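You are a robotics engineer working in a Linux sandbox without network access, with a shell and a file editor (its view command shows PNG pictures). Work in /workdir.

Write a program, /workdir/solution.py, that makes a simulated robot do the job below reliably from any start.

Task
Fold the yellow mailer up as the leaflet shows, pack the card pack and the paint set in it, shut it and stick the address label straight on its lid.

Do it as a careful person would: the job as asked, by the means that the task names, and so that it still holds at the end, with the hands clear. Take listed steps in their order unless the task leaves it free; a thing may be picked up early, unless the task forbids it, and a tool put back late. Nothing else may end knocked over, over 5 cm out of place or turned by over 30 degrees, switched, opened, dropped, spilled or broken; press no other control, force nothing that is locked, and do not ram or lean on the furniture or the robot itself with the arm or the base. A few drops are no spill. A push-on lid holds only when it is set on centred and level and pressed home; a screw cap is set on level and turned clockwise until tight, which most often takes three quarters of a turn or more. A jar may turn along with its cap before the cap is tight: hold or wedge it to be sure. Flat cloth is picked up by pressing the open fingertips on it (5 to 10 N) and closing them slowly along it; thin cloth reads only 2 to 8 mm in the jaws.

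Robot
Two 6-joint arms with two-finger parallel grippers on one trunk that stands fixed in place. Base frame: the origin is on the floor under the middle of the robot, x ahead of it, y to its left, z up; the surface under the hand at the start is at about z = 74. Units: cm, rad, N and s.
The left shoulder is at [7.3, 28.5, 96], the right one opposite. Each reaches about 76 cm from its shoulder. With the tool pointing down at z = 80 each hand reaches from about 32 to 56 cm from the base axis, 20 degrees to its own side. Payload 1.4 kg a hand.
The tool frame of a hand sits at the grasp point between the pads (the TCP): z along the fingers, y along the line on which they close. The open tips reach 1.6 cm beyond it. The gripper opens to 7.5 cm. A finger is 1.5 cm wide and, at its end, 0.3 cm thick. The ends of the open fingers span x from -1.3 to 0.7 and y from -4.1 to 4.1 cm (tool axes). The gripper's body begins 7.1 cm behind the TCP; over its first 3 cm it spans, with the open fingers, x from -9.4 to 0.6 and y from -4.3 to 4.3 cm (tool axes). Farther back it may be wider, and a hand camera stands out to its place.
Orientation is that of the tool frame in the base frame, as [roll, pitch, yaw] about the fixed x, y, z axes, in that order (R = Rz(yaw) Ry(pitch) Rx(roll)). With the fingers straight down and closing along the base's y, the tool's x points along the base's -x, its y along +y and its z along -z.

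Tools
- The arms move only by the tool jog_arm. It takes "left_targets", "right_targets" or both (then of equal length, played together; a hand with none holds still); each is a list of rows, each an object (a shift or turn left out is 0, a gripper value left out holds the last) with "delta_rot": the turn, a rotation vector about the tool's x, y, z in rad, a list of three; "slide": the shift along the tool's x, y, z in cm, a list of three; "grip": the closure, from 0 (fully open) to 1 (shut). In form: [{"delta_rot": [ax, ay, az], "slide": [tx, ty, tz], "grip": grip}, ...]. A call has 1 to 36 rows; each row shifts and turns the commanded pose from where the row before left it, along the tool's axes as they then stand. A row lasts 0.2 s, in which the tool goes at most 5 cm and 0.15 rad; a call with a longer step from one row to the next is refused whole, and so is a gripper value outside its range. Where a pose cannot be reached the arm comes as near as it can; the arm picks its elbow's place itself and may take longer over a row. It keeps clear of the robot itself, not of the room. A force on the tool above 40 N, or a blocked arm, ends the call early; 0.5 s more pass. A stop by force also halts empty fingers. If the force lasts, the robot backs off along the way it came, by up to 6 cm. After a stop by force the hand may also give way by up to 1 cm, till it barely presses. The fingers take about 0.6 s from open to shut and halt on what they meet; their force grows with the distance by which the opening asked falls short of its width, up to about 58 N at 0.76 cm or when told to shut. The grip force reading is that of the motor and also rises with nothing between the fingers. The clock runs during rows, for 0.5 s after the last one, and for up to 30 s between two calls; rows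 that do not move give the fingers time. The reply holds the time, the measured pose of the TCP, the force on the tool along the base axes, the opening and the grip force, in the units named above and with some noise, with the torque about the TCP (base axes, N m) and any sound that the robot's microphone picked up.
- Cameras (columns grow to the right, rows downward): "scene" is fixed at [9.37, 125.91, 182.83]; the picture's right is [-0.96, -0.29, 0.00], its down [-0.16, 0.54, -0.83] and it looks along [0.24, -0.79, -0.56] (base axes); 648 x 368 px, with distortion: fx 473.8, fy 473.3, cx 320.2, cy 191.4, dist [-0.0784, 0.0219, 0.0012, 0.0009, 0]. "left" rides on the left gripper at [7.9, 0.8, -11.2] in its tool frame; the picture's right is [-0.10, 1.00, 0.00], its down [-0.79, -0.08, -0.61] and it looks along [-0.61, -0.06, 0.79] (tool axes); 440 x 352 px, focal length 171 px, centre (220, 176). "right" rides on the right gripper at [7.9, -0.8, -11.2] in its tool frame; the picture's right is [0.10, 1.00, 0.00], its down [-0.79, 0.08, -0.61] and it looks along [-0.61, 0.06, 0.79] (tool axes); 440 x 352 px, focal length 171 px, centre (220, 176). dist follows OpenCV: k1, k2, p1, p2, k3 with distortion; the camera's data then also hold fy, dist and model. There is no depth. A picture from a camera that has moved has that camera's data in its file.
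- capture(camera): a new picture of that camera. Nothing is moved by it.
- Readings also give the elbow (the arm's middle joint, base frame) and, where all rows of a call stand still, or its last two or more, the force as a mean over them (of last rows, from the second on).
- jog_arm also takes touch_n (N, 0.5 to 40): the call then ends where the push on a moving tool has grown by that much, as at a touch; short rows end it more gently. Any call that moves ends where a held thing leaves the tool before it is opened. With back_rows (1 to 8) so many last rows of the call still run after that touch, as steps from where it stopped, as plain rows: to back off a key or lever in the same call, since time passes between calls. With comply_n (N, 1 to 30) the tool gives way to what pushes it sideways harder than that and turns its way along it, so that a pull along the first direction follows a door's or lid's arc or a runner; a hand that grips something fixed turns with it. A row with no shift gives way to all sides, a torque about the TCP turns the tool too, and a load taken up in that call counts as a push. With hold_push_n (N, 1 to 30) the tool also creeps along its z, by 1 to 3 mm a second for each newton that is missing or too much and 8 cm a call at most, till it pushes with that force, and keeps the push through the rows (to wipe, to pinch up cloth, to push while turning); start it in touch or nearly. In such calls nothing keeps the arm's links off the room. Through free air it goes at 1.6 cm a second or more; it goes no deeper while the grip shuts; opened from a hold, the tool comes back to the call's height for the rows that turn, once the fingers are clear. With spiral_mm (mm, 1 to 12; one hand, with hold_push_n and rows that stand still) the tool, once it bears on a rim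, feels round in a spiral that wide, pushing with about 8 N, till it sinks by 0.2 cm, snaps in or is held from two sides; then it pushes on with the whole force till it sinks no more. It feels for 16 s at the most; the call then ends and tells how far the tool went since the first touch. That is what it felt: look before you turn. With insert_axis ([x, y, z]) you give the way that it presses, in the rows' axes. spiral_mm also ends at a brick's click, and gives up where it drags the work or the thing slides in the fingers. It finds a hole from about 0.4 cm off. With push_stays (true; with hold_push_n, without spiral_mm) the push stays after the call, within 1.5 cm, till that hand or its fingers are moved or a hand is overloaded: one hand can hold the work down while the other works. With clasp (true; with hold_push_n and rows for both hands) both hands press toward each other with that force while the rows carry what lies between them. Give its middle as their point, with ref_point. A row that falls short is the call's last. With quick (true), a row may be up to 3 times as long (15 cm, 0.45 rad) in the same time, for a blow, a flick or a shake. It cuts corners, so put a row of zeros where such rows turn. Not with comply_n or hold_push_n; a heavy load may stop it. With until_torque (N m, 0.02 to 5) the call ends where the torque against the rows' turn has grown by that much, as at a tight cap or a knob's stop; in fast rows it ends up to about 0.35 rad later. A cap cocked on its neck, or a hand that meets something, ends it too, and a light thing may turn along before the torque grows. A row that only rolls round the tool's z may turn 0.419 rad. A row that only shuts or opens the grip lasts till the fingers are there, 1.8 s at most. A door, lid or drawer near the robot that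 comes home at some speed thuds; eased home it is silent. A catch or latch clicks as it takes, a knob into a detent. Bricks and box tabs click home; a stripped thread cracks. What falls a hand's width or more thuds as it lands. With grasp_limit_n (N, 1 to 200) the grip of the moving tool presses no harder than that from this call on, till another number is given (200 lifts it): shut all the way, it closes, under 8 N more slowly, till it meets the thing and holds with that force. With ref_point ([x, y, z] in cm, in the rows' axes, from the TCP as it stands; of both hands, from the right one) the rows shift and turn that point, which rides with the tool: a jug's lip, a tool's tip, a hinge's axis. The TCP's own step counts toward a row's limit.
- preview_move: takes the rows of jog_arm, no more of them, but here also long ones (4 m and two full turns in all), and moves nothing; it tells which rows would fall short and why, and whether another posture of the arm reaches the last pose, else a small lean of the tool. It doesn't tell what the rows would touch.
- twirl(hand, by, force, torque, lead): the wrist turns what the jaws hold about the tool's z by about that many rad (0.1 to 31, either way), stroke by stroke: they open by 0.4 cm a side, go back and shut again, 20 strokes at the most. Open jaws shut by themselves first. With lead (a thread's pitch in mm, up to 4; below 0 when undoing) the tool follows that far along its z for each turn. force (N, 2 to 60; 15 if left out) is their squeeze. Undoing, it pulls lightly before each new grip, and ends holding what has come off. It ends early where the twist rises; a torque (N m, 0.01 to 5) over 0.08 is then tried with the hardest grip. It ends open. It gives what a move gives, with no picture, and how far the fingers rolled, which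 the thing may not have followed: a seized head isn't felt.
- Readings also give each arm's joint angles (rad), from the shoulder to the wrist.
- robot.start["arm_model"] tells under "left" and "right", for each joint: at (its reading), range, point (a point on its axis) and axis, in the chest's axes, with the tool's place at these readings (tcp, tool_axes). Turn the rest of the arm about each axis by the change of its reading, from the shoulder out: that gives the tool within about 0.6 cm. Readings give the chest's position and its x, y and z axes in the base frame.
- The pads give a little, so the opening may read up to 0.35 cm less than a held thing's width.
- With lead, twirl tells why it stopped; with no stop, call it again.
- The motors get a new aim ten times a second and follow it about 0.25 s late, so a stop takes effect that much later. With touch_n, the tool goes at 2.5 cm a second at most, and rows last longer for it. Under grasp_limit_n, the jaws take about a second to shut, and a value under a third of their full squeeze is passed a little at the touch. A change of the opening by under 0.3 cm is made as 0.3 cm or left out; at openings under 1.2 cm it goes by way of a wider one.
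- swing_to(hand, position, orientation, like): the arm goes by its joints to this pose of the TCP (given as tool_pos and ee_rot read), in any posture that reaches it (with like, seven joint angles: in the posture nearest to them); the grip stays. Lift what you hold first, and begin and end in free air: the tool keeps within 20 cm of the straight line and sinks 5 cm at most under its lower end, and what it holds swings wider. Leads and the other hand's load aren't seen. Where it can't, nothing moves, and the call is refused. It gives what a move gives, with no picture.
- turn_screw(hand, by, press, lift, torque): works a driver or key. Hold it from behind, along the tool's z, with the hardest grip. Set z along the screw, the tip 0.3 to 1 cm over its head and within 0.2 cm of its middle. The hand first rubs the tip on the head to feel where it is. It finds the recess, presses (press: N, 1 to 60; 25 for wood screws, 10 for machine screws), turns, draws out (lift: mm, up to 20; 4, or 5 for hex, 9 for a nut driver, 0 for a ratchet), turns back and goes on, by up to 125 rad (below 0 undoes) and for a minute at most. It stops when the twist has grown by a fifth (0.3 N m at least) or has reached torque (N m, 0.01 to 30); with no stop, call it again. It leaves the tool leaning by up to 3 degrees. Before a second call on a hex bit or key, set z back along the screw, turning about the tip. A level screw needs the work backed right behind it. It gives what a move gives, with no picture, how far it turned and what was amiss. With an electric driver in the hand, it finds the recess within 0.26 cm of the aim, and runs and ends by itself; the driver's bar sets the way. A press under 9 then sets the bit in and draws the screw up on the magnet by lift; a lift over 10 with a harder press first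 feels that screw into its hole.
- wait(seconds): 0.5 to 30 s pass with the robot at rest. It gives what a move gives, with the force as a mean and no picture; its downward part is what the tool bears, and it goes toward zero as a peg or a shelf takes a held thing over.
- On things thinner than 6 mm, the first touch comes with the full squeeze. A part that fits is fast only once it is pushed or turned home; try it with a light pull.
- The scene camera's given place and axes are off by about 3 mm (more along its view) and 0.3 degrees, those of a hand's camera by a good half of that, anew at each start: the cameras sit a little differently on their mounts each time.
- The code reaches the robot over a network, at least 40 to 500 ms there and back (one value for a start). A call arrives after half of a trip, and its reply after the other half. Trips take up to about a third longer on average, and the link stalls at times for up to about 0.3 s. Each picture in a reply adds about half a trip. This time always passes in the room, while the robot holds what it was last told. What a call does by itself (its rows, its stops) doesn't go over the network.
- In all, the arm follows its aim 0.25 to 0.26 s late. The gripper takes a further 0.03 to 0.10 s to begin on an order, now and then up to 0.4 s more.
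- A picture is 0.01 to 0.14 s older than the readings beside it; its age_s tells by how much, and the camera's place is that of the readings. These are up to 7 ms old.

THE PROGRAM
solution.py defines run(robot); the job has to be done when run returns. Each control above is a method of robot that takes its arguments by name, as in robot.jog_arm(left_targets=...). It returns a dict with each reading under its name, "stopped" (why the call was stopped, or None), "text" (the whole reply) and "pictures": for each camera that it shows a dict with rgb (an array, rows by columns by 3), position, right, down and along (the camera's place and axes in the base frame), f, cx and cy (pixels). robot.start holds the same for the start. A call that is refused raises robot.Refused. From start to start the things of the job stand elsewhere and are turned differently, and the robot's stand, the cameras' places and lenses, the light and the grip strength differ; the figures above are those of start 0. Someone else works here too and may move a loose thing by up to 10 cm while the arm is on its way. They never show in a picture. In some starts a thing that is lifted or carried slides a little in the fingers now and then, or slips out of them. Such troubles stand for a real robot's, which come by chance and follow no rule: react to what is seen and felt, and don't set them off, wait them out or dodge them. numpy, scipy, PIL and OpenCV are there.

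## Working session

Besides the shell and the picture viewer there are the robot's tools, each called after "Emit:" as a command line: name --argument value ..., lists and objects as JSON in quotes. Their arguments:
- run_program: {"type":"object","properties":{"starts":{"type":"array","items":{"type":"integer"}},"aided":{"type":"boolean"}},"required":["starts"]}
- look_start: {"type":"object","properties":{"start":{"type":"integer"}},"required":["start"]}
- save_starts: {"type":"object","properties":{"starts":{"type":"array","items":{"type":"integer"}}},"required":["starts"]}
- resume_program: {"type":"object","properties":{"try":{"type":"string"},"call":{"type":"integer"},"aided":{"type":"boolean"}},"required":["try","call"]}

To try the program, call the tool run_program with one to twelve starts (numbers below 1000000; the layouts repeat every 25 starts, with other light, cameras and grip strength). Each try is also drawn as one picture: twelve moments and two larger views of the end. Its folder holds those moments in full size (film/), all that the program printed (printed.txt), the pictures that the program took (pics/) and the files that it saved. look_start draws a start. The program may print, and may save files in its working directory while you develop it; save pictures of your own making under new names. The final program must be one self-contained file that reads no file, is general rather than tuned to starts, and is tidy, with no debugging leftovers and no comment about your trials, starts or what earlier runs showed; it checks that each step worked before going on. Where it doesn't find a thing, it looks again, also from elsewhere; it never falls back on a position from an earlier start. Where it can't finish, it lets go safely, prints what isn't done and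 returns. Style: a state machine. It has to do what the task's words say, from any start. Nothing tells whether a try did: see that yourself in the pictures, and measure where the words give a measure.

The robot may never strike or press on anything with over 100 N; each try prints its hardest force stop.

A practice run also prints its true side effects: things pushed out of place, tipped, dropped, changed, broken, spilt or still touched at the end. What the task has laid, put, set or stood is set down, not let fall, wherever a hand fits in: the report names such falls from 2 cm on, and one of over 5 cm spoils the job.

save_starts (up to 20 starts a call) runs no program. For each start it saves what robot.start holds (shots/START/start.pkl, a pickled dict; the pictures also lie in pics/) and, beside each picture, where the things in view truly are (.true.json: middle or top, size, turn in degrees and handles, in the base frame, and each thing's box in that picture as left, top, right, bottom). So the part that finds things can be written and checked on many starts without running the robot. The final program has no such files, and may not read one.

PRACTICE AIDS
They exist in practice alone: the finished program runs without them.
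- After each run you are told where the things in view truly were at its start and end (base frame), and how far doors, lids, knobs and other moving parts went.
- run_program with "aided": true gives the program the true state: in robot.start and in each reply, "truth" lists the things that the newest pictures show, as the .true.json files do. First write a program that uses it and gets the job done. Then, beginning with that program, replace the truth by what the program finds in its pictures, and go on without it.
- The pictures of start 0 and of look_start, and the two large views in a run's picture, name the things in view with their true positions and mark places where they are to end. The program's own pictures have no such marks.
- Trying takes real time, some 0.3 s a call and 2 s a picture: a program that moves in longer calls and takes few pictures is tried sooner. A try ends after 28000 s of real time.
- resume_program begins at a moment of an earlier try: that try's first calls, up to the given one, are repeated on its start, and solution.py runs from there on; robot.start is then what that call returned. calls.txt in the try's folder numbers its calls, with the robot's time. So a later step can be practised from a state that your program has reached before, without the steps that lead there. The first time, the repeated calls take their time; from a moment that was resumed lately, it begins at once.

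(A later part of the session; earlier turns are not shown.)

```bash
cd /workdir; cat src/g_job.py
```

```text
# ---------------------------------------------------------------- the job

RIGHT, LEFT = 1, -1
FIRST, SECOND = 1, -1
ROOMY, DRAG_EFFORT, IMPOSSIBLE = 4, 4, 1000
HANDLES = ['front', *product(('inner', 'back ear'), (RIGHT, LEFT))]


class Job(Labeller):
    """The states of the job. Each does nothing that is done already, and raises Trouble if it did not work."""

    first = None    # the side that is folded first

    def angle(self, name):
        return self.mailer.angles[name]

    def hand_at(self, side):
        """The hand next to a side of the mailer."""
        return self.hands[-side]

    def park_both(self):
        for hand in sorted(self.hands.values(), key=lambda hand: -hand.pose[2, 3]):
            self.park(hand)

    # -- getting ready

    def find_mailer(self):
        self.park_both()
        views = [self.view(self.shoot(hand)) for hand in self.hands.values()] + [self.scene_view()]
        self.mailer = search(views, Mailer(np.eye(4)), list(product((30, 40, 50), (-15, -5, 5, 15))), range(0, 360, 20))
        shapes = apply(self.mailer.frames, CORNERS)
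        area = sum(view.total(view.clear, shapes) for view in views)
        self.expect(silhouette(views, self.mailer) > 0.3 * area + 500, 'the flat mailer is not to be seen')

    def calibrate(self):
        """Picture the flat mailer from high up, map the table, then go on from lower down."""
        shots = [self.shoot(hand) for hand in self.hands.values()]
        for count, height, passes in ((3, 14, (True, False)), (7, 5, (True, False))):
            for hand in self.hands.values():
                self.tour(hand, count, height, shots)
            shots += [self.shoot(hand) for hand in self.hands.values()]
            self.expect(self.fit_arms(shots, passes) > 0.8, 'the mailer moved while it was being measured')
            self.survey()
            self.park_both()

    def place_mailer(self, phase):
        """Drag the mailer to where the states of a phase have most room, unless they have enough where it is."""
        if self.angle('lid') > 45:
            return
        stay = Rehearsal(self, self.mailer.place).effort(phase) + ROOMY * max(self.setbacks - 1, 0)
        stay += 20 * self.crowding(self.mailer.place, -0.5)
        if stay < ROOMY:
            return
        efforts = [(stay - DRAG_EFFORT, None)]
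        for place in self.work_places():
            efforts.append((Rehearsal(self, place).effort(phase), place))
            if sum(effort < IMPOSSIBLE for effort, _ in efforts) > 4:
                break
        least, goal = min(efforts, key=lambda pair: pair[0])
        if goal is None:
            return
        for attempt in range(1, 9):
            self.free_hands()
            self.drag(self.slide_path(goal))
            miss = max(distance(self.mailer.place, goal) / vec(1, 0.05))
            if miss < 0.9 or miss < 3.5 and Rehearsal(self, self.mailer.place).effort(phase) < least + 1.5 * attempt:
                return
        raise Trouble('the mailer does not follow')

    def drag(self, path):
        """Pull the mailer along a path by the flap that serves best."""
        costs = {}
        for name in HANDLES:
            flat = self.angle(name) < FLIPPED - 4
            if name in self.locked and name != 'front' or flat and not self.imagine(self.mailer, self.plan_flip, name):
                continue
            way = self.imagine(self.mailer.but({name: FLIPPED}) if flat else self.mailer, self.plan_drag, name, path)
            if way:
                costs[name] = way.cost + 0.7 * flat
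                if costs[name] < 3:
                    break
        self.expect(costs, 'no flap to drag the mailer by')
        name = min(costs, key=costs.get)
        self.loosen(name)
        way = self.plan_drag(name, path)
        self.pinch(name, way)
        self.lead(way.hand, way.settings[-1], press=1)
        self.relax(way.hand, [name], 1)
        self.let_go(way.hand)
        self.look(thorough=True)

    # -- folding

    def loosen(self, name):
        """Get a flap's edge off the table."""
        if self.angle(name) < FLIPPED - 4:
            way = self.plan_flip(name)
            self.arrive(way)
            for dip in (5.5, 8, 4, 10):
                self.flip(name, way, dip)
                self.look(thorough=True)
                if self.angle(name) >= FLIPPED - 4:
                    return
            raise Trouble('a flap does not come off the table')

    def crease(self, name):
        """Bend a flap well past upright, so that it stays half up."""
        if self.angle(name) < 50:
            self.loosen(name)
            goals = (120, 110, 100) if name == 'front' else (140, 132, 124, 116)
            way = self.plan_pinch(name, self.hands.values(), ALONG[kind(name)][:2 + (name != 'front')],
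                                  [[{name: angle}] for angle in goals])
            self.pinch(name, way)
            self.lead(way.hand, way.settings[-1], press=5.5)
            self.relax(way.hand, [name], 3)
            self.let_go(way.hand)
            self.look(thorough=True)
            self.expect(self.angle(name) > 42, 'a flap has not taken its crease')

    def push_up(self, name, side, angle, spot, wanted, usual):
        """Sweep a flap round until it stays at the wanted angle, or nearly; `usual` is how a sweep leaves the flaps."""
        hand = self.hand_at(side)
        for _ in range(2):
            if self.angle(name) < wanted and name not in self.locked:
                self.sweep(name, self.steadied(hand, self.plan_sweep, name, hand, angle, spot))
                self.bent.update(usual)
                self.mailer = self.mailer.but(usual)
                if kind(name) == 'wing':
                    self.lift_off(self.other(hand))
                    self.park_both()
                self.look(thorough=True)
        self.expect(self.angle(name) > wanted - 8, 'a flap does not stay up')

    def stand_front(self):
        """Also settles which side is folded first: the one that leaves the nearer hand to hoist the back wall."""
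        if self.first is None:
            side = RIGHT if apply(self.mailer.place, 9 * Y)[1] > 0 else LEFT
            usual = {'front': 83, ('front ear', RIGHT): -8, ('front ear', LEFT): -8}
            self.push_up('front', side, 162, (-4 * side, 4.8), 81, usual)
            self.first = side

    def fold_ears(self, which):
        side = which * self.first
        front, back = ('front ear', side), ('back ear', side)
        if self.angle(('outer', side)) < 35:
            self.push_up(front, side, 148, (-1.6 * side, 4), 79, {front: 87})
            self.push_up(back, side, 152, (0, 4), 80, {back: 87})

    def raise_side(self, which):
        side = which * self.first
        hand, outer, inner = self.hand_at(side), ('outer', side), ('inner', side)
        if self.angle(outer) < 35:
            stories = [[{outer: 48, inner: angle - 48}, {outer: 96, inner: angle - 96}] for angle in (120, 108, 96)]
            slants = side * vec(0, 12, 25, 35, 45)
            way = self.steadied(hand, self.plan_pinch, inner, [hand], (0, 2, -2), stories, 2.4, slants)
            self.pinch(inner, way)
            self.lead(hand, way.settings[-1])
            self.relax(hand, [outer, inner])
            self.let_go(hand)
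            self.look(thorough=True)
            self.expect(self.angle(outer) >= 35, 'a side wall does not stay up')

    def plan_hoist(self, side):
        """A pinch on a back ear that raises the back wall by a stage, or from half way up to the top."""
        now = self.angle('back')
        goals = [95] if now > 15 else []
        goals += [angle for angle in (87, 79, 71, 62, 54) if (now + 15) / 0.58 < angle < now + 65]
        return self.plan_pinch(('back ear', side), [self.hand_at(side)], (side, 0), [[{'back': angle}] for angle in goals],
                               2.8, -side * vec(0, 10, 20, 30, 40, 50))

    def raise_back(self):
        """One hand holds the front wall upright; the other hoists the back wall by its ear, and keeps hold."""
        if self.locked:
            return
        side = -self.first
        hand, helper, ear = self.hand_at(side), self.hand_at(-side), ('back ear', side)
        self.lift_off(hand)
        brace = self.plan_pinch('front', [helper], [5 * side], [[{'front': 89}]], 2.4, side * vec(15, 25))
        self.pinch('front', brace)
        self.lead(helper, brace.settings[-1], press=3)
        self.lead(helper, [{}], press=10)
        for _ in range(6):
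            way = self.plan_hoist(side)
            self.pinch(ear, way)
            if way.settings[-1][0]['back'] > 90:
                break
            self.lead(hand, way.settings[-1], press=3)
            self.relax(hand, ['back', ear], 2)
            self.let_go(hand)
            self.look(thorough=True)
        else:
            raise Trouble('the back wall does not come up')
        self.lead(hand, [{}], press=4)
        self.relax(helper, ['front'], 2)
        self.let_go(helper)
        self.park(helper)
        self.lead(hand, way.settings[-1], press=4)
        self.lead(hand, [{'back': 97}], press=9)
        self.mailer = self.seen = self.mailer.but({'back': 90})

    def roll_side(self, which):
        """Roll a side wall over its ears and click its tabs home; the other hand holds the back wall or the other side."""
        side = which * self.first
        hand, helper = self.hand_at(side), self.hand_at(-side)
        if ('outer', side) in self.locked:
            return
        if which == FIRST:
            self.lead(helper, [{'back': 88}], press=9)
        plan = self.plan_roll if which == FIRST else partial(self.steadied, hand, self.plan_roll)
        self.roll(side, plan(hand, side))
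        self.seat(hand, side)
        parts = ['front', 'back', *product(SIDE_PARTS, [side])]
        self.locked.update(parts)
        self.mailer = self.mailer.but({**dict.fromkeys(parts, 90), 'lid': 0})
        (self.let_go if which == FIRST else self.lift_off)(helper)
        self.hold(hand, hand.target.pose)
        if which == SECOND:
            self.lift_off(hand)
        self.look(thorough=True)

    # -- packing, shutting and labelling

    def in_box(self, name, M):
        return np.all(np.abs(apply(inv(self.mailer.place) @ M, solid(SIZES[name]))[:, :2]) < (9.2, 6.4))

    def pack(self, name):
        if name in self.aboard:
            return
        self.confirm(name)
        if not self.in_box(name, self.things[name]):
            way = self.plan_pack(name)
            self.pick(name, way)
            self.stow(name, way.hand, way.settings[1])
            self.look(thorough=True)
            self.confirm(name)
            self.expect(self.in_box(name, self.things[name]), 'the %s is not in the box' % name)
        self.aboard[name] = inv(self.mailer.place) @ self.things.pop(name)
        self.obstacles.pop(name, None)
        self.astray.discard(name)

    def fold_wing(self, side):
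        if self.angle('lid') < 45:
            self.push_up(('wing', side), side, 156, (side, 4), 86, {('wing', side): 93})

    def fold_tuck(self):
        if self.angle('tuck') < 45:
            self.crease_tuck(self.plan_tuck())
            self.look(thorough=True)
            self.expect(self.angle('tuck') > 40, 'the tuck flap has not taken its crease')

    def shut_lid(self):
        if self.angle('lid') < 82:
            self.shut(self.plan_shut())
            self.park_both()
            self.look(thorough=True)
            self.expect(self.angle('lid') >= 82, 'the lid does not stay shut')
        self.locked.update(NAMES)
        self.mailer = self.seen = self.mailer.but({'lid': 90, 'tuck': 90})

    def stick_label(self):
        if 'label' in self.aboard:
            return
        if not self.carried:
            self.confirm('label')
            if not self.on_lid(self.things['label']):
                self.peel(self.plan_peel())
        if self.carried:
            self.lay()
            self.look()
            self.confirm('label')
        self.expect(self.on_lid(self.things['label']), 'the label is not on the lid')
        self.astray.discard('label')
        self.aboard['label'] = inv(self.mailer.place) @ self.things.pop('label')

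    def on_lid(self, M):
        return distance(M, self.label_spot())[0] < 5

    def press_label(self):
        self.rub(self.plan_rub())
        self.park_both()
        self.things['label'] = self.mailer.place @ self.aboard.pop('label')
        self.look()
        self.stick_label()

    # -- after trouble

    def free_hands(self):
        """Put back goods that are carried, let go of the mailer and park."""
        for hand, (name, grip, source) in list(self.carried.items()):
            if name in GOODS and hand.opening > 3:
                with suppress(Trouble):
                    self.travel(hand, shifted(source, 3.5 * Z))
                    self.set_down(hand, source, grip)
            if name in GOODS and hand in self.carried:
                self.hand_over(hand)
            if name in self.things:
                self.astray.add(name)
        for hand in sorted(self.hands.values(), key=lambda hand: hand.busy is not None):
            with suppress(Trouble):
                if hand.busy is True:
                    self.lift_off(hand)
                elif hand not in self.carried:
                    self.back_out(hand)
        self.park_both()

    def back_out(self, hand):
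        """Open a hand that may have a flap between its fingers, and draw it back."""
        M, (held, *_), hand.busy = hand.pose, hand.busy or [None], None
        if held:
            self.mailer = self.mailer.but({name: self.rests[name] for name in (held, PANELS[held][0])})
        if held or self.clearance(hand, M[None], hand.opening, self.mailer.frames) < 3:
            gape = Target(M, OPEN if hand.opening > 0.8 else 3)
            self.move(hand, Target(M, hand.opening), gape, gape, loose=True, grasp_limit_n=200)
            self.withdraw(hand, M)

    def recover(self):
        self.free_hands()
        if self.table_edge:
            self.locked.discard('lid')
            self.doubts = np.maximum(self.doubts, 12)
            self.look(thorough=True)
            if self.astray:
                for name in list(self.things):
                    self.seek(name, self.things[name])


class Rehearsal(Job):
    """The job in thought, with the mailer in some place: every move goes as planned."""

    def __init__(self, job, place):
        vars(self).update(deepcopy({**vars(job), 'robot': None, 'views': []}))
        self.costs = [0]
        if place is not job.mailer.place:
            self.mailer = job.mailer.but({'place': place})
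            for hand in self.hands.values():
                hand.busy = None

    def effort(self, phase):
        """How cramped the states of a phase are; very much so for each that cannot be reached."""
        for done, (action, *arguments) in enumerate(phase.values()):
            try:
                action(self, *arguments)
            except Trouble:
                return IMPOSSIBLE * (len(phase) - done) + DRAG_EFFORT
        return np.sum(np.maximum(np.subtract(self.costs, 1.5), 0) ** 2)

    def choose(self, *arguments, **options):
        way = super().choose(*arguments, **options)
        self.costs.append(way.cost)
        return way

    def move(self, hand, *targets, **options):
        hand.target = hand.line(targets[-1:], np.inf, np.inf)[-1]
        hand.opening = max(hand.target.opening, CARD)

    def travel(self, hand, goal, opening=None):
        self.move(hand, Target(goal, opening))

    def notice(self, name, expected=None):
        return expected, True

    def skip(self, *arguments, **options):
        pass

    expect = play = jaws = wait = settle = look = confirm = seat = skip


# The states, phase by phase. After trouble the machine goes back to the start of the phase.
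PHASES = {
    'get ready': {
        'find the mailer': (Job.find_mailer,),
        'calibrate the arms': (Job.calibrate,)},
    'crease': {
        'crease the front wall': (Job.crease, 'front'),
        'crease the right back ear': (Job.crease, ('back ear', RIGHT)),
        'crease the left back ear': (Job.crease, ('back ear', LEFT)),
        'crease the right inner wall': (Job.crease, ('inner', RIGHT)),
        'crease the left inner wall': (Job.crease, ('inner', LEFT))},
    'fold the first side': {
        'stand the front wall up': (Job.stand_front,),
        'fold the first ears in': (Job.fold_ears, FIRST),
        'raise the first side wall': (Job.raise_side, FIRST),
        'raise the back wall': (Job.raise_back,),
        'roll the first side wall over': (Job.roll_side, FIRST)},
    'fold the second side': {
        'fold the second ears in': (Job.fold_ears, SECOND),
        'raise the second side wall': (Job.raise_side, SECOND),
        'roll the second side wall over': (Job.roll_side, SECOND)},
    'pack': {
        'pack the card pack': (Job.pack, 'card pack'),
        'pack the paint set': (Job.pack, 'paint set')},
    'finish': {
        'fold the right wing': (Job.fold_wing, RIGHT),
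        'fold the left wing': (Job.fold_wing, LEFT),
        'fold the tuck flap': (Job.fold_tuck,),
        'shut the lid': (Job.shut_lid,),
        'stick the label on': (Job.stick_label,),
        'press the label down': (Job.press_label,)}}
TRIES = 5


def state_table():
    """state: (action and its arguments, next state, state after trouble)."""
    rows = []
    for title, phase in PHASES.items():
        states = {'make room to ' + title: (Job.place_mailer, phase), **phase} if rows else phase
        rows += [(state, action, next(iter(states))) for state, action in states.items()]
    return {state: (action, after[0], back) for (state, action, back), after in zip(rows, rows[1:] + [[None]])}


STATES = state_table()


def work(job, state):
    """Run the machine from a state on. Gives the state that it had to give up in, if any."""
    failures, troubled = Counter(), False
    while state:
        (action, *arguments), onward, back = STATES[state]
        try:
            if troubled:
                job.recover()
            job.setbacks = max(failures.values(), default=0)
            action(job, *arguments)
            failures[state], state, troubled = 0, onward, False
        except (Trouble, np.linalg.LinAlgError, job.robot.Refused) as error:
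            print('Could not %s: %s.' % (state, error))
            failures[state] += 1
            if failures[state] >= TRIES:
                return state
            state, troubled = back, True
    return None


def run(robot):
    job, order = Job(robot), list(STATES)
    stuck = work(job, order[0])
    if stuck:
        with suppress(Trouble, robot.Refused):
            job.free_hands()
        print('Not done: %s.' % ', '.join(order[order.index(stuck):]))
    else:
        print('The mailer is folded, packed, shut and labelled.')
```

```bash
cd /workdir; sed -n 655,790p runs/079_start125/out.txt | cut -c1-210
```

```text
== CK 705 stick the label on t=1093 Rfe=90 Rr=80 Ro=90 Ri=100 fr=89 Rw=91 Rbe=90 Lfe=90 ba=91 li=91 tu=88 Lo=90 Lr=92 Li=88 Lbe=90 Lw=94
 > take the label left (54, 0, -1) cost 1.7 k1 j3:4.1 trunk/finger12:6.0
#706 1098s l [-30 -12.8 12.5] m[-0.05 0.05 0.1 ] 0.3° F [0 3 1] o6.45 
 LOOK #708 1098s cpu0.1 fit 0.54 off 0.33 -0.06 -0.4° |  | ERR  
 NOTICE #708 label True true 37.6 22.0 -115 z81.5 off 0.36 -0.08 -0.2° dz0.0 in box frame -28.11 -8.14 -19.1°
#709 1100s l [-29.5 -11.6 9.8] m[-0.06 -0.09 -0.13] 0.3° F [-2 -1 2] o6.45 
#710 1100s l [-29.4 -11.6 9.9] m[-0.03 -0.14 -0.03] 0.3° F [0 1 0] o6.45 
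#711 1101s l [-29.4 -11.6 9.8] m[0 -0.08 -0.2 ] 0.3° F [-1 -2 1] o6.45 
#712 1102s l [-29.3 -11.5 10 ] m[0.06 -0.02 -0.02] 0.4° F [0 1 -2] o6.45 
#713 1105s l [-29.1 -10.6 8.1] m[-0.08 -0.25 -0.25] 0.6° F [0 0 2] o0.84 stopped in row 11 (left hand): the held thing left the tool; the commanded 
#714 1106s l [-29 -10.5 8.2] m[0.03 -0.07 -0.18] 0.5° F [0 -1 1] o0.81 
 tab 8.58 0.06 #715 jaws 0.00>0.00 grip 0 Fz 1  
#717 1112s l [-28.1 -7.5 13.5] m[-0.06 -0.06 -0.15] 0.3° F [-1 -1 -1] o0.00 
#718 1113s l [-28.2 -7.6 17.6] m[-0.16 -0.08 -0.03] 0.3° F [-0 -1 -1] o0.00 
#719 1115s l [-0.3 0.9 15.5] m[0.05 -0.07 0.14] 0.4° F [-4 -2 -1] o0.00 
 LOOK #721 1115s cpu0.2 fit 0.69 off 0.05 0.02 0.7° |  | ERR  
#722 1117s l [-0.2 0.6 13.7] m[0.05 -0.02 0.28] 0.4° F [0 -0 1] o0.00 
#723 1118s l [-0.3 0.6 13.3] m[-0.01 -0.05 -0.13] 0.3° F [-4 -2 -0] o0.00 
#724 1118s l [-0.4 0.6 13.3] m[-0.05 -0.03 -0.14] 0.3° F [-1 0 -0] o0.00 
#725 1119s l [-0.3 0.6 13.2] m[-0.01 -0.06 -0.16] 0.3° F [-0 0 -1] o0.00 
#726 1124s l [-0.3 -2.4 7.1] m[0.04 0.06 -0.05] 0.5° F [0 1 1] o0.00 
 > pin the label right yaw -149 tilt 11 cost 0.8 k1 other:2.4 Rw/finger9:5.0
#727 1128s r [-0 3.2 11.5] m[-0.01 0.2 0.13] 0.4° F [-1 1 1] o0.00 
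#728 1129s r [0 2.9 7.1] m[0.05 -0.15 -0.04] 0.2° F [-1 2 1] o0.00 
#729 1131s r [0.1 2.8 6.4] m[0.07 -0.21 0.02] 0.3° F [0 -0 17] o0.00 lag7.3/0.20 
#730 1132s l [-0.6 -2.6 7.1] m[-0.25 -0.13 -0.39] 0.6° F [-1 0 -1] o2.21 
#731 1135s l [-0.5 -6.4 10.9] m[-0.17 0.06 -0.57] 0.6° F [-2 -1 -2] o2.21 
#732 1138s r [0.6 2.8 14.4] m[0.01 -0.21 -0.46] 0.8° F [-3 2 -2] o0.00 
 LOOK #734 1138s cpu0.1 fit 0.58 off -0.06 0.02 -0.2° |  | ERR  
 NOTICE #734 label False true 39.4 21.2 -115 z81.5 off 55.46 23.47 -55.7° dz0.0 in box frame -27.49 -6.33 -19.0°
#735 1142s l [-34.8 -15.6 19.3] m[0.05 -0.1 -0.18] 0.2° F [-0 1 -0] o0.03 
#736 1144s r [6.1 1.4 12.8] m[0.05 -0.17 -0.3 ] 0.9° F [-1 4 -0] o0.00 
 NOTICE #737 label False true 39.4 21.2 -115 z81.5 off 55.46 23.47 -55.7° dz0.0 in box frame -27.52 -6.20 -19.2°
#738 1146s r [31 0.3 14 ] m[-0.07 -0.26 -0.05] 0.1° F [0 4 1] o0.00 
 NOTICE #739 label True true 39.4 21.2 -115 z81.5 off 60.82 24.28 -56.7° dz0.0 in box frame -27.46 -6.44 -18.7°
Could not stick the label on: the label is not on the lid.
#740 1152s r [24.1 -8.8 19.5] m[0.09 -0.1 0.05] 0.4° F [1 -1 -1] o0.00 
 LOOK #742 1152s cpu0.2 fit 0.59 off 0.04 -0.06 0.6° | li=91 | ERR  
== CK 742 make room to finish t=1152 Rfe=90 Rr=80 Ro=90 Ri=100 fr=89 Rw=91 Rbe=90 Lfe=90 ba=91 li=91 tu=88 Lo=90 Lr=92 Li=88 Lbe=90 Lw=94
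== CK 742 stick the label on t=1152 Rfe=90 Rr=80 Ro=90 Ri=100 fr=89 Rw=91 Rbe=90 Lfe=90 ba=91 li=91 tu=88 Lo=90 Lr=92 Li=88 Lbe=90 Lw=94
 > take the label right (46, 0, 1) cost 1.7 k4 Lw/finger9:4.2 trunk/link8:6.5
#743 1155s r [32.2 -5.2 12 ] m[-0.11 -0.12 -0 ] 0.4° F [1 0 1] o6.51 
 LOOK #745 1155s cpu0.1 fit 0.53 off 0.20 0.13 -0.3° |  | ERR  
 NOTICE #745 label False true 39.4 21.2 -115 z81.5 off 0.22 -0.06 -0.2° dz0.0 in box frame -27.48 -6.36 -18.9°
Could not stick the label on: the label is not where it was.
#746 1159s r [23.8 -8.8 19.5] m[0.02 -0.04 0.04] 0.2° F [-0 1 -1] o2.62 
 LOOK #748 1159s cpu0.2 fit 0.59 off 0.29 0.06 0.4° | li=91 | ERR  
 NOTICE #748 label False true 39.4 21.2 -115 z81.5 off 0.22 -0.06 -0.2° dz0.0 in box frame -27.46 -6.43 -18.7°
#749 1165s r [39.2 -0.5 14.3] m[-0.12 -0 -0.06] 0.4° F [-1 -3 0] o0.00 
 NOTICE #750 label True true 39.4 21.2 -115 z81.5 off 1.06 0.34 2.3° dz0.0 in box frame -27.54 -6.11 -19.4°
== CK 750 make room to finish t=1165 Rfe=90 Rr=80 Ro=90 Ri=100 fr=89 Rw=91 Rbe=90 Lfe=90 ba=91 li=91 tu=88 Lo=90 Lr=92 Li=88 Lbe=90 Lw=94
== CK 750 stick the label on t=1165 Rfe=90 Rr=80 Ro=90 Ri=100 fr=89 Rw=91 Rbe=90 Lfe=90 ba=91 li=91 tu=88 Lo=90 Lr=92 Li=88 Lbe=90 Lw=94
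 NOTICE #750 label True true 39.4 21.2 -115 z81.5 off 1.06 0.34 2.3° dz0.0 in box frame -27.54 -6.11 -19.4°
 > take the label left (54, 0, -1) cost 1.6 k3 other:4.8 trunk/link8:6.5
#751 1171s r [23.6 -8.9 19.6] m[0 0.01 0.11] 0.2° F [1 1 0] o0.00 
#752 1175s l [-28.3 -11 12.6] m[0.08 0.1 0.21] 0.3° F [-1 1 1] o6.51 
 LOOK #754 1175s cpu0.2 fit 0.52 off 0.00 -0.10 0.9° |  | ERR  
 NOTICE #754 label True true 39.4 21.2 -115 z81.5 off 0.30 -0.09 -0.7° dz0.0 in box frame -27.48 -6.37 -18.9°
#755 1176s l [-28.8 -9.1 9.8] m[-0.04 -0.08 -0.19] 0.3° F [1 1 2] o6.51 
#756 1177s l [-28.8 -9.1 9.9] m[-0.05 -0.11 -0.11] 0.5° F [1 1 -3] o6.51 
#757 1178s l [-28.7 -8.8 10.2] m[0.03 0.23 0.2 ] 0.6° F [-0 2 -1] o6.51 
#758 1179s l [-28.8 -8.9 10.1] m[-0.01 0.08 0.14] 0.4° F [0 1 -1] o6.51 
#759 1182s l [-28.7 -8.9 7.4] m[-0.36 -1.01 -0.98] 2.5° F [-1 -1 1] o1.38 
 tab 8.58 0.06 #760 jaws 0.00>1.35 grip 27 Fz 3  
#762 1187s l [-27.3 -5 13.4] m[0.01 0.01 -0.24] 0.2° F [-1 -1 -0] o0.00 
#763 1188s l [-27.4 -5 17.5] m[-0.08 -0 -0.06] 0.1° F [-1 -0 -3] o0.00 
#764 1190s l [-0.2 1 15.6] m[0.1 -0.02 0.15] 0.3° F [-0 -0 -0] o0.00 
 LOOK #766 1190s cpu0.1 fit 0.57 off -0.16 0.03 0.3° |  | ERR  
#767 1192s l [-0.2 0.7 13.3] m[0.13 0.05 -0.11] 0.1° F [1 2 1] o0.00 li=80 tu=98 
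#768 1192s l [-0.2 0.7 13.3] m[0.07 0.05 -0.1 ] 0.2° F [2 1 0] o0.00 
#769 1193s l [-0.5 0.5 13 ] m[-0.15 -0.12 -0.38] 0.5° F [3 3 -1] o0.00 
#770 1194s l [-0.4 0.5 13 ] m[-0.13 -0.14 -0.37] 0.7° F [-1 -1 -1] o0.00 
#771 1198s l [-0.6 -1.9 8.4] m[-0.26 0.62 1.23] 2.2° F [-1 1 4] o0.00 li=89 tu=91 |box 0.2 -0.3 -0.1 -0° t0 
 > pin the label right yaw -8 tilt 30 cost 1.0 k0 j4:4.2 other:5.7
#772 1201s r [2 3.2 11.5] m[-0 0.18 0.09] 0.3° F [2 -6 -0] o0.00 |box 0.2 -0.3 -0.1 -0° t0 
#773 1202s r [2.1 3 7.2] m[0.07 0.03 0.14] 0.3° F [1 -4 -0] o0.00 |box 0.2 -0.3 -0.1 -0° t0 
#774 1204s r [1.9 3.1 6.7] m[-0.07 0.06 0.27] 0.5° F [1 1 17] o0.00 lag6.2/0.11 li=91 tu=88 |box 0.2 -0.3 -0.1 -0° t0 
#775 1205s l [-0.8 -2.4 7.7] m[-0.52 0.11 0.24] 0.9° F [-2 -1 0] o2.24 |box 0.2 -0.3 -0.1 -0° t0 
#776 1208s l [-0.6 -6.5 9.5] m[-0.34 -0.03 -1.91] 0.8° F [-0 0 -2] o2.24 |box 0.2 -0.3 -0.1 -0° t0 a pose was out of reach
#777 1210s r [3.3 3.6 13.8] m[-0.04 -0.18 -0.66] 0.4° F [1 -3 -2] o0.00 |box 0.2 -0.3 -0.1 -0° t0 
 LOOK #779 1210s cpu0.1 fit 0.24 off -0.07 0.15 0.2° |  | ERR  
== CK 779 press the label down t=1210 Rfe=90 Rr=80 Ro=90 Ri=100 fr=89 Rw=91 Rbe=90 Lfe=90 ba=91 li=91 tu=88 Lo=90 Lr=92 Li=88 Lbe=90 Lw=94
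 > press the label on right yaw -90 tilt 11 cost 0.3 k1 Lw/finger0:5.4 trunk/link8:6.5
#780 1214s l [-34.9 -14.9 19.7] m[0.17 0.08 0.25] 1.3° F [0 1 1] o0.00 
#781 1219s r [0 2.9 10 ] m[0.05 -0.07 -0.31] 0.7° F [-1 3 1] o4.40 
 LOOK #783 1219s cpu0.2 fit 0.55 off -0.05 0.15 -0.2° |  | ERR  
#784 1223s r [0.1 3.4 7.2] m[0.1 -0.03 -0.35] 0.5° F [-1 1 -1] o0.73 
#785 1226s r [0.2 1 7.1] m[0.22 -0.09 -0.41] 0.6° F [-0 1 -1] o0.73 
#786 1228s r [0.1 -1 6.4] m[0.07 0.08 -1.15] 0.2° F [0 -1 0] o0.73 stopped in row 6 (right hand): the force on the tool passed its limit at 40
Could not press the label down: stopped in row 6 (right hand): the force on the tool passed its limit at 40 N (the readings are from after the stop); the commanded pose is now the measured one.
#787 1230s r [-0.1 -1 6.4] m[-0.12 0.04 0 ] 0.4° F [-1 1 1] o3.02 
#788 1231s r [0.1 -2.5 12.7] m[0.07 -0.07 -0.47] 0.6° F [1 -1 -2] o3.02 
#789 1234s r [23.8 -8.8 19.4] m[-0.09 -0.06 -0.03] 0.5° F [-1 2 0] o0.00 
 LOOK #791 1234s cpu0.3 fit 0.53 off 0.33 0.02 0.7° | li=91 | ERR  
== CK 791 make room to finish t=1234 Rfe=90 Rr=80 Ro=90 Ri=100 fr=89 Rw=91 Rbe=90 Lfe=90 ba=91 li=91 tu=88 Lo=90 Lr=92 Li=88 Lbe=90 Lw=94
== CK 791 press the label down t=1234 Rfe=90 Rr=80 Ro=90 Ri=100 fr=89 Rw=91 Rbe=90 Lfe=90 ba=91 li=91 tu=88 Lo=90 Lr=92 Li=88 Lbe=90 Lw=94
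 > press the label on right yaw -90 tilt 11 cost 0.6 k1 Lw/finger0:5.4 trunk/link8:6.5
#792 1237s r [-0 2.9 10.6] m[-0.02 -0.08 0.27] 0.7° F [1 -1 0] o4.43 
 LOOK #794 1237s cpu0.1 fit 0.61 off 0.12 0.02 0.6° |  | ERR  
#795 1240s r [0.2 3.1 7 ] m[0.24 -0.32 -0.5 ] 0.8° F [-0 2 -3] o0.70 
#796 1244s r [0.3 0.9 7 ] m[0.28 -0.23 -0.53] 0.7° F [2 -1 -1] o0.70 
#797 1247s r [0.2 -1.3 7 ] m[0.2 -0.19 -0.45] 0.9° F [-0 -1 -2] o0.70 
#798 1250s r [0.2 -3.6 7.1] m[0.23 -0.18 -0.41] 0.8° F [1 -1 -2] o0.70 
#799 1254s r [0.1 3.1 7.1] m[0.12 -0.33 -0.44] 0.9° F [2 -2 -2] o4.40 
#800 1257s r [0.2 0.8 7 ] m[0.24 -0.3 -0.52] 1.0° F [-0 1 -1] o4.40 
#801 1260s r [0.2 -1.3 7.2] m[0.21 -0.22 -0.33] 0.6° F [-1 0 -1] o4.40 
#802 1263s r [0.2 -3.7 7.2] m[0.25 -0.27 -0.34] 0.7° F [1 0 -1] o4.40 
#803 1264s r [0.2 -3.4 13.1] m[0.19 -0.02 -0.15] 0.5° F [-0 0 -2] o4.40 
#804 1267s r [23.5 -9.1 19.5] m[0.03 -0.05 0.04] 0.2° F [-1 0 -1] o0.00 
 LOOK #806 1267s cpu0.2 fit 0.58 off 0.39 0.00 0.5° |  | ERR  
 NOTICE #806 label True true 43.7 -6.5 -95 z80.3 off 0.64 -0.15 -0.4° dz0.0 in box frame -0.63 1.35 0.5°
END None t=1267
```

```bash
cd /workdir; ls runs/079_start125; ls runs/079_start125/pics | tail -30; ls runs/079_start125/film
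```

```text
cal_0023.pkl
cal_0062.pkl
calls.txt
ck_0.pkl
ck_104.pkl
ck_145.pkl
ck_188.pkl
ck_218.pkl
ck_249.pkl
ck_278.pkl
ck_294.pkl
ck_315.pkl
ck_331.pkl
ck_345.pkl
ck_416.pkl
ck_471.pkl
ck_491.pkl
ck_5.pkl
ck_513.pkl
ck_534.pkl
ck_567.pkl
ck_590.pkl
ck_611.pkl
ck_62.pkl
ck_649.pkl
ck_667.pkl
ck_682.pkl
ck_705.pkl
ck_742.pkl
ck_750.pkl
ck_779.pkl
ck_791.pkl
ck_90.pkl
film
film.png
look_0065.pkl
look_0075.pkl
look_0078.pkl
look_0090.pkl
look_0093.pkl
look_0104.pkl
look_0107.pkl
look_0119.pkl
look_0130.pkl
look_0133.pkl
look_0145.pkl
look_0148.pkl
look_0160.pkl
look_0172.pkl
look_0175.pkl
look_0188.pkl
look_0191.pkl
look_0201.pkl
look_0204.pkl
look_0216.pkl
look_0218.pkl
look_0221.pkl
look_0232.pkl
look_0235.pkl
look_0245.pkl
look_0247.pkl
look_0249.pkl
look_0252.pkl
look_0264.pkl
look_0267.pkl
look_0278.pkl
look_0282.pkl
look_0294.pkl
look_0297.pkl
look_0302.pkl
look_0307.pkl
look_0310.pkl
look_0315.pkl
look_0318.pkl
look_0323.pkl
look_0326.pkl
look_0331.pkl
look_0334.pkl
look_0345.pkl
look_0350.pkl
look_0360.pkl
look_0371.pkl
look_0374.pkl
look_0385.pkl
look_0387.pkl
look_0390.pkl
look_0401.pkl
look_0404.pkl
look_0420.pkl
look_0471.pkl
look_0479.pkl
look_0491.pkl
look_0495.pkl
look_0500.pkl
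look_0505.pkl
look_0508.pkl
look_0513.pkl
look_0518.pkl
look_0523.pkl
look_0534.pkl
look_0537.pkl
look_0567.pkl
look_0573.pkl
look_0582.pkl
look_0590.pkl
look_0595.pkl
look_0603.pkl
look_0611.pkl
look_0615.pkl
look_0620.pkl
look_0628.pkl
look_0630.pkl
look_0632.pkl
look_0636.pkl
look_0641.pkl
look_0649.pkl
look_0652.pkl
look_0657.pkl
look_0665.pkl
look_0667.pkl
look_0671.pkl
look_0682.pkl
look_0685.pkl
look_0705.pkl
look_0708.pkl
look_0721.pkl
look_0734.pkl
look_0742.pkl
look_0745.pkl
look_0748.pkl
look_0754.pkl
look_0766.pkl
look_0779.pkl
look_0783.pkl
look_0791.pkl
look_0794.pkl
look_0806.pkl
out.txt
pics
printed.txt
solution.py
thing_0023_l.pkl
thing_0023_p.pkl
thing_0026_c.pkl
thing_0026_p.pkl
thing_0028_c.pkl
thing_0062_c.pkl
thing_0062_l.pkl
thing_0062_p.pkl
thing_0567_c.pkl
thing_0570_c.pkl
thing_0573_c.pkl
thing_0590_p.pkl
thing_0592_p.pkl
thing_0595_p.pkl
thing_0708_l.pkl
thing_0734_l.pkl
thing_0737_l.pkl
thing_0739_l.pkl
thing_0745_l.pkl
thing_0748_l.pkl
thing_0750_l.pkl
thing_0754_l.pkl
thing_0806_l.pkl
804_right.json
804_right.png
807_left.json
807_left.png
808_right.json
808_right.png
820_left.json
820_left.png
821_right.json
821_right.png
833_left.json
833_left.png
834_right.json
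834_right.png
837_left.json
837_left.png
838_right.json
838_right.png
845_left.json
845_left.png
846_right.json
846_right.png
848_left.json
848_left.png
849_right.json
849_right.png
861_left.json
861_left.png
862_right.json
862_right.png
00_0s.png
01_35s.png
02_75s.png
03_135s.png
04_199s.png
05_285s.png
06_457s.png
07_629s.png
08_816s.png
09_956s.png
10_1117s.png
11_1267s.png
```

```bash
cd /workdir; cat src/c_watch.py; cat dev/pp.py
```

```text
# ---------------------------------------------------------------- keeping the map

Shot = namedtuple('Shot', 'hand q picture')
Fit = namedtuple('Fit', 'mailer doubts edges outline')
GOODS = ('card pack', 'paint set')
BOARD, FEEDER, LID_TOP = vec(13, 21, 1.1), vec(12, 14.4, 7.5), 6.3
FINGERTIP = 1.5    # the hand's model leaves this much out, so low things are mapped that much higher
WORK_AREA = (GRID[..., 0] > 18) & (GRID[..., 0] < 68)
IN_REACH = WORK_AREA * ramp(np.hypot(GRID[..., 0] - 6, np.abs(GRID[..., 1]) - 26), 60, 45)


class Looker(Arms):
    """Calibrates the arms and keeps track of the mailer, the goods and the label."""

    def __init__(self, robot):
        super().__init__(robot)
        self.things = {}          # poses of the goods and the label while they lie about
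        self.aboard = {}          # their poses in the mailer's frame once they are in it or on it
        self.carried = {}         # for a hand: what it carries, the tool's pose in that thing's frame, and where from
        self.bent = set()         # flaps that have been worked on
        self.locked = set()       # flaps that the tabs hold
        self.astray = set()       # things that are no longer where the map has them
        self.seen, self.doubts = self.mailer, np.zeros(len(NAMES))
        self.views, self.table_edge = [], 0

    def shoot(self, hand):
        """A picture from a hand, less the colour cast that shows on the grey gripper; burnt-out white stays white."""
        picture = dict(self.robot.capture(camera=hand.name)['pictures'][hand.name])
        grey = picture['rgb'][275:350, 175:265].mean((0, 1)) + 1
        hand.casts.append(grey / grey[1])
        unburnt = ramp(picture['rgb'].min(-1, keepdims=True).astype(float), 250, 200)
        picture['rgb'] = np.clip(picture['rgb'] / np.median(hand.casts, 0) ** unburnt + 0.5, 0, 255).astype(np.uint8)
        return Shot(hand, inverse(hand.side, camera_of(picture) @ inv(hand.mount))[0], picture)

    @staticmethod
    def view(shot):
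        hand = shot.hand
        load, doubt = (hand.load, (0.012, 0.35)) if hand.target.push.any() else (0, (0.004, 0.1))
        return View(shot.picture, camera_pose(hand.side, shot.q, hand.errors, hand.mount, load), doubt)

    def scene_view(self):
        picture = self.robot.capture(camera='scene')['pictures']['scene']
        return View(picture, camera_of(picture), (0.01, 1.0))

    def viewpoints(self, hand, points, height, xs, ys):
        """Free tool poses over a stretch of the table, and the share of some points that the camera sees from each."""
        draw = self.random.uniform
        poses = np.array([tip_at(aim(vec(draw(-0.1, 1), draw(-0.9, 0.4) * hand.side, -1), turn(Z, draw(-100, 100)) @ -X),
                                 (draw(*xs), draw(*sorted(ys)), TABLE + height + draw(0, 4))) for _ in range(500)])
        poses = poses[hand.room(poses) > 2]
        self.expect(len(poses), 'nowhere to look from')
        partner = self.other(hand).balls()
        poses = poses[self.clearance(hand, poses, 0, self.mailer.frames, partner=partner) > 3.5]
        self.expect(len(poses), 'nowhere to look from')
        right, down, ahead = np.moveaxis(apply(np.linalg.inv(poses @ hand.mount), points), -1, 0)
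        shown = (np.abs(right) < 1.15 * ahead) & (np.abs(down) < 0.9 * ahead) & ((down < 0) | (np.abs(right) > 0.7 * ahead))
        for row, eye in zip(shown, (poses @ hand.mount)[:, :3, 3]):
            rays = np.linspace(points, eye, 10)[1:].reshape(-1, 3)
            row &= in_sight(self.mailer, eye, points) & np.all((cdist(rays, partner) > RADII + 0.5).all(1).reshape(9, -1), 0)
        return poses, shown.mean(1)

    # -- calibrating on the flat mailer

    def tour(self, hand, count, height, shots):
        """Add pictures of the mailer from postures unlike those of the pictures so far."""
        corners = apply(self.mailer.frames, CORNERS[:, :4]).reshape(-1, 3)
        poses, shares = self.viewpoints(hand, corners, height, (30, 52), (-6 * hand.side, 20 * hand.side))
        poses, weights = poses[shares >= min(0.5, np.median(shares))], vec(1.5, 1.5, 1.5, 1, 1, 0.7)
        for _ in range(count):
            used = [shot.q * weights for shot in shots if shot.hand is hand]
            self.travel(hand, poses[cdist(inverse(hand.side, poses)[0] * weights, used).min(1).argmax()], 0)
            shots.append(self.shoot(hand))
        self.park(hand)

    def fit_arms(self, shots, passes):
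        """Calibrate both arms. Gives the share of the pictures that agree with the result."""
        for rough in passes:
            sightings = [sighting(shot.hand.side, shot.q, shot.hand.mount, self.view(shot), self.mailer, rough)
                         for shot in shots]
            sightings = [s for s in sightings if s]
            self.expect(len(sightings) > 0.6 * len(shots), 'the mailer does not lie where it did')
            errors = {side: hand.errors for side, hand in self.hands.items()}
            place, errors, misfits = fit_errors(sightings, self.mailer.place, errors)
            self.mailer = self.seen = Mailer(place)
            for side, hand in self.hands.items():
                hand.errors = errors[side]
                hand.target = hand.target._replace(pose=true_pose(side, hand.wanted_q, hand.errors))
        self.views = [self.view(shot) for shot in shots]
        return np.sum(misfits < 3) / len(shots)

    # -- the mailer

    def spreads(self):
        """How far each flap may be from where it is expected; one that is locked or was never bent stays so."""
        def spread(name, doubt):
            if name in self.locked:
                return 1
            if kind(name) in ('base', 'rim'):
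                return 0.1
            if {'lid': 'tuck' if self.locked else 'back'}.get(name, name) not in self.bent:
                return 1
            return max(8 if abs(self.mailer.angles[name] - self.seen.angles[name]) > 3 else 5, min(doubt, 20))

        return np.array([spread(*pair) for pair in zip(NAMES, self.doubts)])

    def glance(self, hand):
        """A view from a hand that takes no notice of the goods or the label."""
        view = self.view(self.shoot(hand))
        poses = [*self.things.items(), *((name, self.mailer.place @ M) for name, M in self.aboard.items()),
                 *((name, hand.pose @ inv(grip)) for hand, (name, grip, _) in self.carried.items())]
        shapes = [apply(M, solid(SIZES[name] + vec(0.8, 0.8, 0.3))) for name, M in poses
                  if name != 'label' or M[2, 3] < TABLE + LID_TOP + 0.5]
        view.ignore(np.reshape(shapes, (-1, 8, 3)))
        return view

    def interpret(self, guess, former, spreads):
        """Update the mailer from the last pictures, seeking round about if it does not fit them."""
        def follow(start):
            mailer, doubts = track(self.views, start, former, spreads)
            return Fit(mailer, doubts, agreement(self.views, mailer), overlap(self.views, mailer))

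        fit = follow(guess)
        if fit.edges < 0.15 and fit.outline < 0.85:
            spots = guess.place[:2, 3] + list(product((-7, 0, 7), repeat=2))
            other = follow(search(self.views, guess, spots, yaw_of(guess.place) + vec(-30, -15, 0, 15, 30)))
            if other.outline > fit.outline + (-0.03 if other.edges > max(fit.edges + 0.1, 0.1) else 0.1):
                fit = other
        self.expect(fit.outline > 0.5, 'the mailer does not look as it should')
        self.mailer, self.seen, self.doubts = fit.mailer, fit.mailer, fit.doubts

    def look(self, thorough=False):
        """Update the map from both hands' cameras; if `thorough`, look again while a flap's angle is in doubt."""
        beliefs = self.mailer, self.seen, self.spreads()
        self.views = [self.glance(hand) for hand in self.hands.values()]
        self.interpret(*beliefs)
        for name, M in self.things.items():
            share = presence(self.views, name, self.mailer, M)
            if share is not None and share < 0.12:
                self.astray.add(name)
        for _ in range(2 * thorough):
            if self.doubts.max() < 9:
                return
            name = NAMES[self.doubts.argmax()]
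            index = NAMES.index(name)
            points = np.vstack([apply(self.mailer.but({name: state.angles[name]}).frames[index], MARK[OWNER == index][::5])
                                for state in (self.mailer, *beliefs[:2])])
            self.views.append(self.peek(points, [hand for hand in self.hands.values() if not hand.busy], 9))
            self.interpret(*beliefs)

    def peek(self, points, hands, height):
        """Go with one of some hands to where its camera sees most of some points."""
        (x, y, _), options = points.mean(0), []
        for hand in hands:
            with suppress(Trouble):
                poses, shares = self.viewpoints(hand, points, height, (min(x, 48) - 9, x + 12), (y - 16, y + 16))
                far = np.linalg.norm((poses @ hand.mount)[:, :3, 3] - points.mean(0), axis=1)
                way = np.linalg.norm(poses[:, :3, 3] - hand.pose[:3, 3], axis=1)
                merits = shares - np.abs(far - 20) / 60 - 0.3 * poses[:, 2, 2] - way / 200
                options.append((merits.max(), hand, poses[merits.argmax()]))
        self.expect(options, 'nowhere to look from')
        _, hand, M = max(options, key=lambda option: option[0])
        self.travel(hand, M, 0)
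        return self.glance(hand)

    # -- the goods and the label

    def levels(self, name, point):
        """Heights of what a thing might lie on at a point, the likeliest first."""
        if np.all(np.abs(apply(inv(self.mailer.place), point)[:2]) < (9.3, 5.9)):
            return [TABLE + (LID_TOP if name == 'label' else CARD)]
        if name == 'label':
            return [TABLE + FEEDER[2]]
        on_board = 'board' in self.obstacles and outside(self.obstacles['board'], vec(*point[:2], TABLE + 0.5)) < 0
        return [TABLE + BOARD[2]] + [TABLE] * (not on_board)

    def notice(self, name, expected=None):
        """A thing's pose in the last pictures, and whether that is certain. Half a view confirms an expected pose."""
        z = self.levels(name, vec(0, 0, 0) if expected is None else expected[:3, 3])[0]
        share, M = spot(self.views, name, self.mailer, z, WORK_AREA, expected)
        if share < 0.25:
            return None, False
        levels = self.levels(name, M[:3, 3])
        near = np.linalg.norm(GRID[..., :2] - M[:2, 3], axis=-1) < 8
        found = [(share, M) if level == z else spot(self.views, name, self.mailer, level, near, M) for level in levels]
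        share, M = found[np.argmax([share - 0.06 * rank for rank, (share, _) in enumerate(found)])]
        if M is None:
            return None, False
        if abs(wrap(yaw_of(M) - (-90 if expected is None else yaw_of(expected)))) > 90:
            M = M @ pose(turn(Z, 180))
        as_expected = expected is not None and np.all(np.less(distance(M, expected), (1.5, 0.15)))
        return M, share > 0.62 or share > 0.4 and as_expected

    def seek(self, name, expected=None):
        """Find a thing and put it on the map.

        Look where it was, by its companion, at what might be it and where no picture has been, but not again and again."""
        company = sum(round_about(self.things.get(item), 10) for item in GOODS if name in GOODS)
        odds, untried = 0.01 + round_about(expected, 6) + 0.1 * company, IN_REACH
        z = self.levels(name, vec(0, 0, 0) if expected is None else expected[:3, 3])[0]
        cells, fresh = (GRID + (z + SIZES[name][2]) * Z).reshape(-1, 3), self.views
        for _ in range(14):
            M, certain = self.notice(name, expected)
            if certain:
                return self.note(name, M)
            shown = np.max([visibility(view, self.mailer, cells) for view in fresh], 0)
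            odds = odds * (1 - 0.8 * shown.reshape(IN_REACH.shape))
            guess = cells[cv2.GaussianBlur((odds + 0.1 * round_about(M, 4)) * untried, (0, 0), 3).argmax()]
            untried = untried * (1 - 0.6 * round_about(pose(None, guess), 7))
            hand = self.hands[1 if guess[1] > 0 else -1]
            self.park(self.other(hand))
            fresh = [self.peek(guess + np.r_[solid(vec(14, 14, 0))[::2], solid(vec(6, 6, 0))[::2]], [hand], 13)]
            self.views = self.views[-1:] + fresh
        raise Trouble('the %s is not to be seen' % name)

    def confirm(self, name):
        """See that a thing lies where the map has it, and find it if it does not."""
        share = presence(self.views, name, self.mailer, self.things[name])
        if share is None or share < 0.55:
            self.seek(name, self.things[name])

    def note(self, name, M):
        """Put a thing on the map, with the feeder or the board that it lies on."""
        self.things[name] = M
        self.astray.discard(name)
        if name != 'label':
            self.obstacles[name] = block(M, SIZES[name])
        elif M[2, 3] > TABLE + FEEDER[2] - 0.1:
            self.obstacles['feeder'] = block(M @ pose(None, (0, 2.6, -FEEDER[2])), FEEDER + (0.8, 0.8, 0.3))
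        if all(item in self.things for item in GOODS):
            first, second = (self.things[item][:3, 3] for item in GOODS)
            x, y, z = second - first
            if abs(np.hypot(x, y) - 10) < 1.5 and abs(z) < 0.5 or 'board' not in self.obstacles:
                middle = flat_pose(*(first + second)[:2] / 2, np.degrees(np.arctan2(-x, y)), TABLE - 3)
                self.obstacles['board'] = block(middle, BOARD + (3 + FINGERTIP) * Z)

    def survey(self):
        """Map the table's free stretch, the feeder, the goods and the board that they lie on."""
        views = self.views
        for name in reversed(SIZES):
            self.views = views
            self.seek(name, self.things.get(name))
        self.table_edge, far = free_table(views)
        self.obstacles['leaflet'] = block(flat_pose(far + 11, 0, 0), (22, 200, 30))
        self.obstacles.pop('unseen', None)
import sys,glob,cv2,numpy as np
ims=[]
for a in sys.argv[2:]:
    p=glob.glob('/workdir/runs/%s/pics/%03d_*.png'%(sys.argv[1],int(a)))[0]; im=cv2.resize(cv2.imread(p),(440,352)); cv2.putText(im,p.split('/')[-1][:-4],(3,18),0,0.6,(0,0,255),2); ims.append(im)
while len(ims)%3: ims.append(np.zeros_like(ims[0]))
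cv2.imwrite('/workdir/v/a.png',np.vstack([np.hstack(ims[i:i+3]) for i in range(0,len(ims),3)]))
```

```bash
cd /workdir; sed -n '706,725p;758,764p' runs/079_start125/calls.txt | cut -c1-200; ls runs/079_start125/pics | awk -F_ '$1>735 && $1<830' | grep png | tr '\n' ' '
```

```text
706 1098.2 s jog_arm
707 1098.2 s capture
708 1098.3 s capture
709 1099.5 s jog_arm
710 1100.2 s jog_arm
711 1101.0 s jog_arm
712 1101.8 s jog_arm
713 1104.7 s jog_arm
714 1106.5 s jog_arm
715 1107.7 s jog_arm
716 1108.7 s wait
717 1112.1 s jog_arm
718 1113.0 s jog_arm
719 1115.4 s jog_arm
720 1115.4 s capture
721 1115.5 s capture
722 1116.7 s jog_arm
723 1117.6 s jog_arm
724 1118.3 s jog_arm
725 1119.1 s jog_arm
758 1178.7 s jog_arm
759 1182.0 s jog_arm
760 1183.0 s jog_arm
761 1184.0 s wait
762 1187.4 s jog_arm
763 1188.3 s jog_arm
764 1190.5 s jog_arm
737_left.png 738_right.png 757_left.png 758_right.png 760_left.png 761_right.png 773_left.png 774_right.png 787_left.png 788_right.png 791_right.png 793_right.png 795_left.png 796_right.png 798_left.png 799_right.png 801_left.png 802_right.png 804_right.png 807_left.png 808_right.png 820_left.png 821_right.png 
```

```bash
cd /workdir; python3 dev/pp.py 079_start125 760 773 774 807 820 821 833 834 862
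```

```text
(no output)
```

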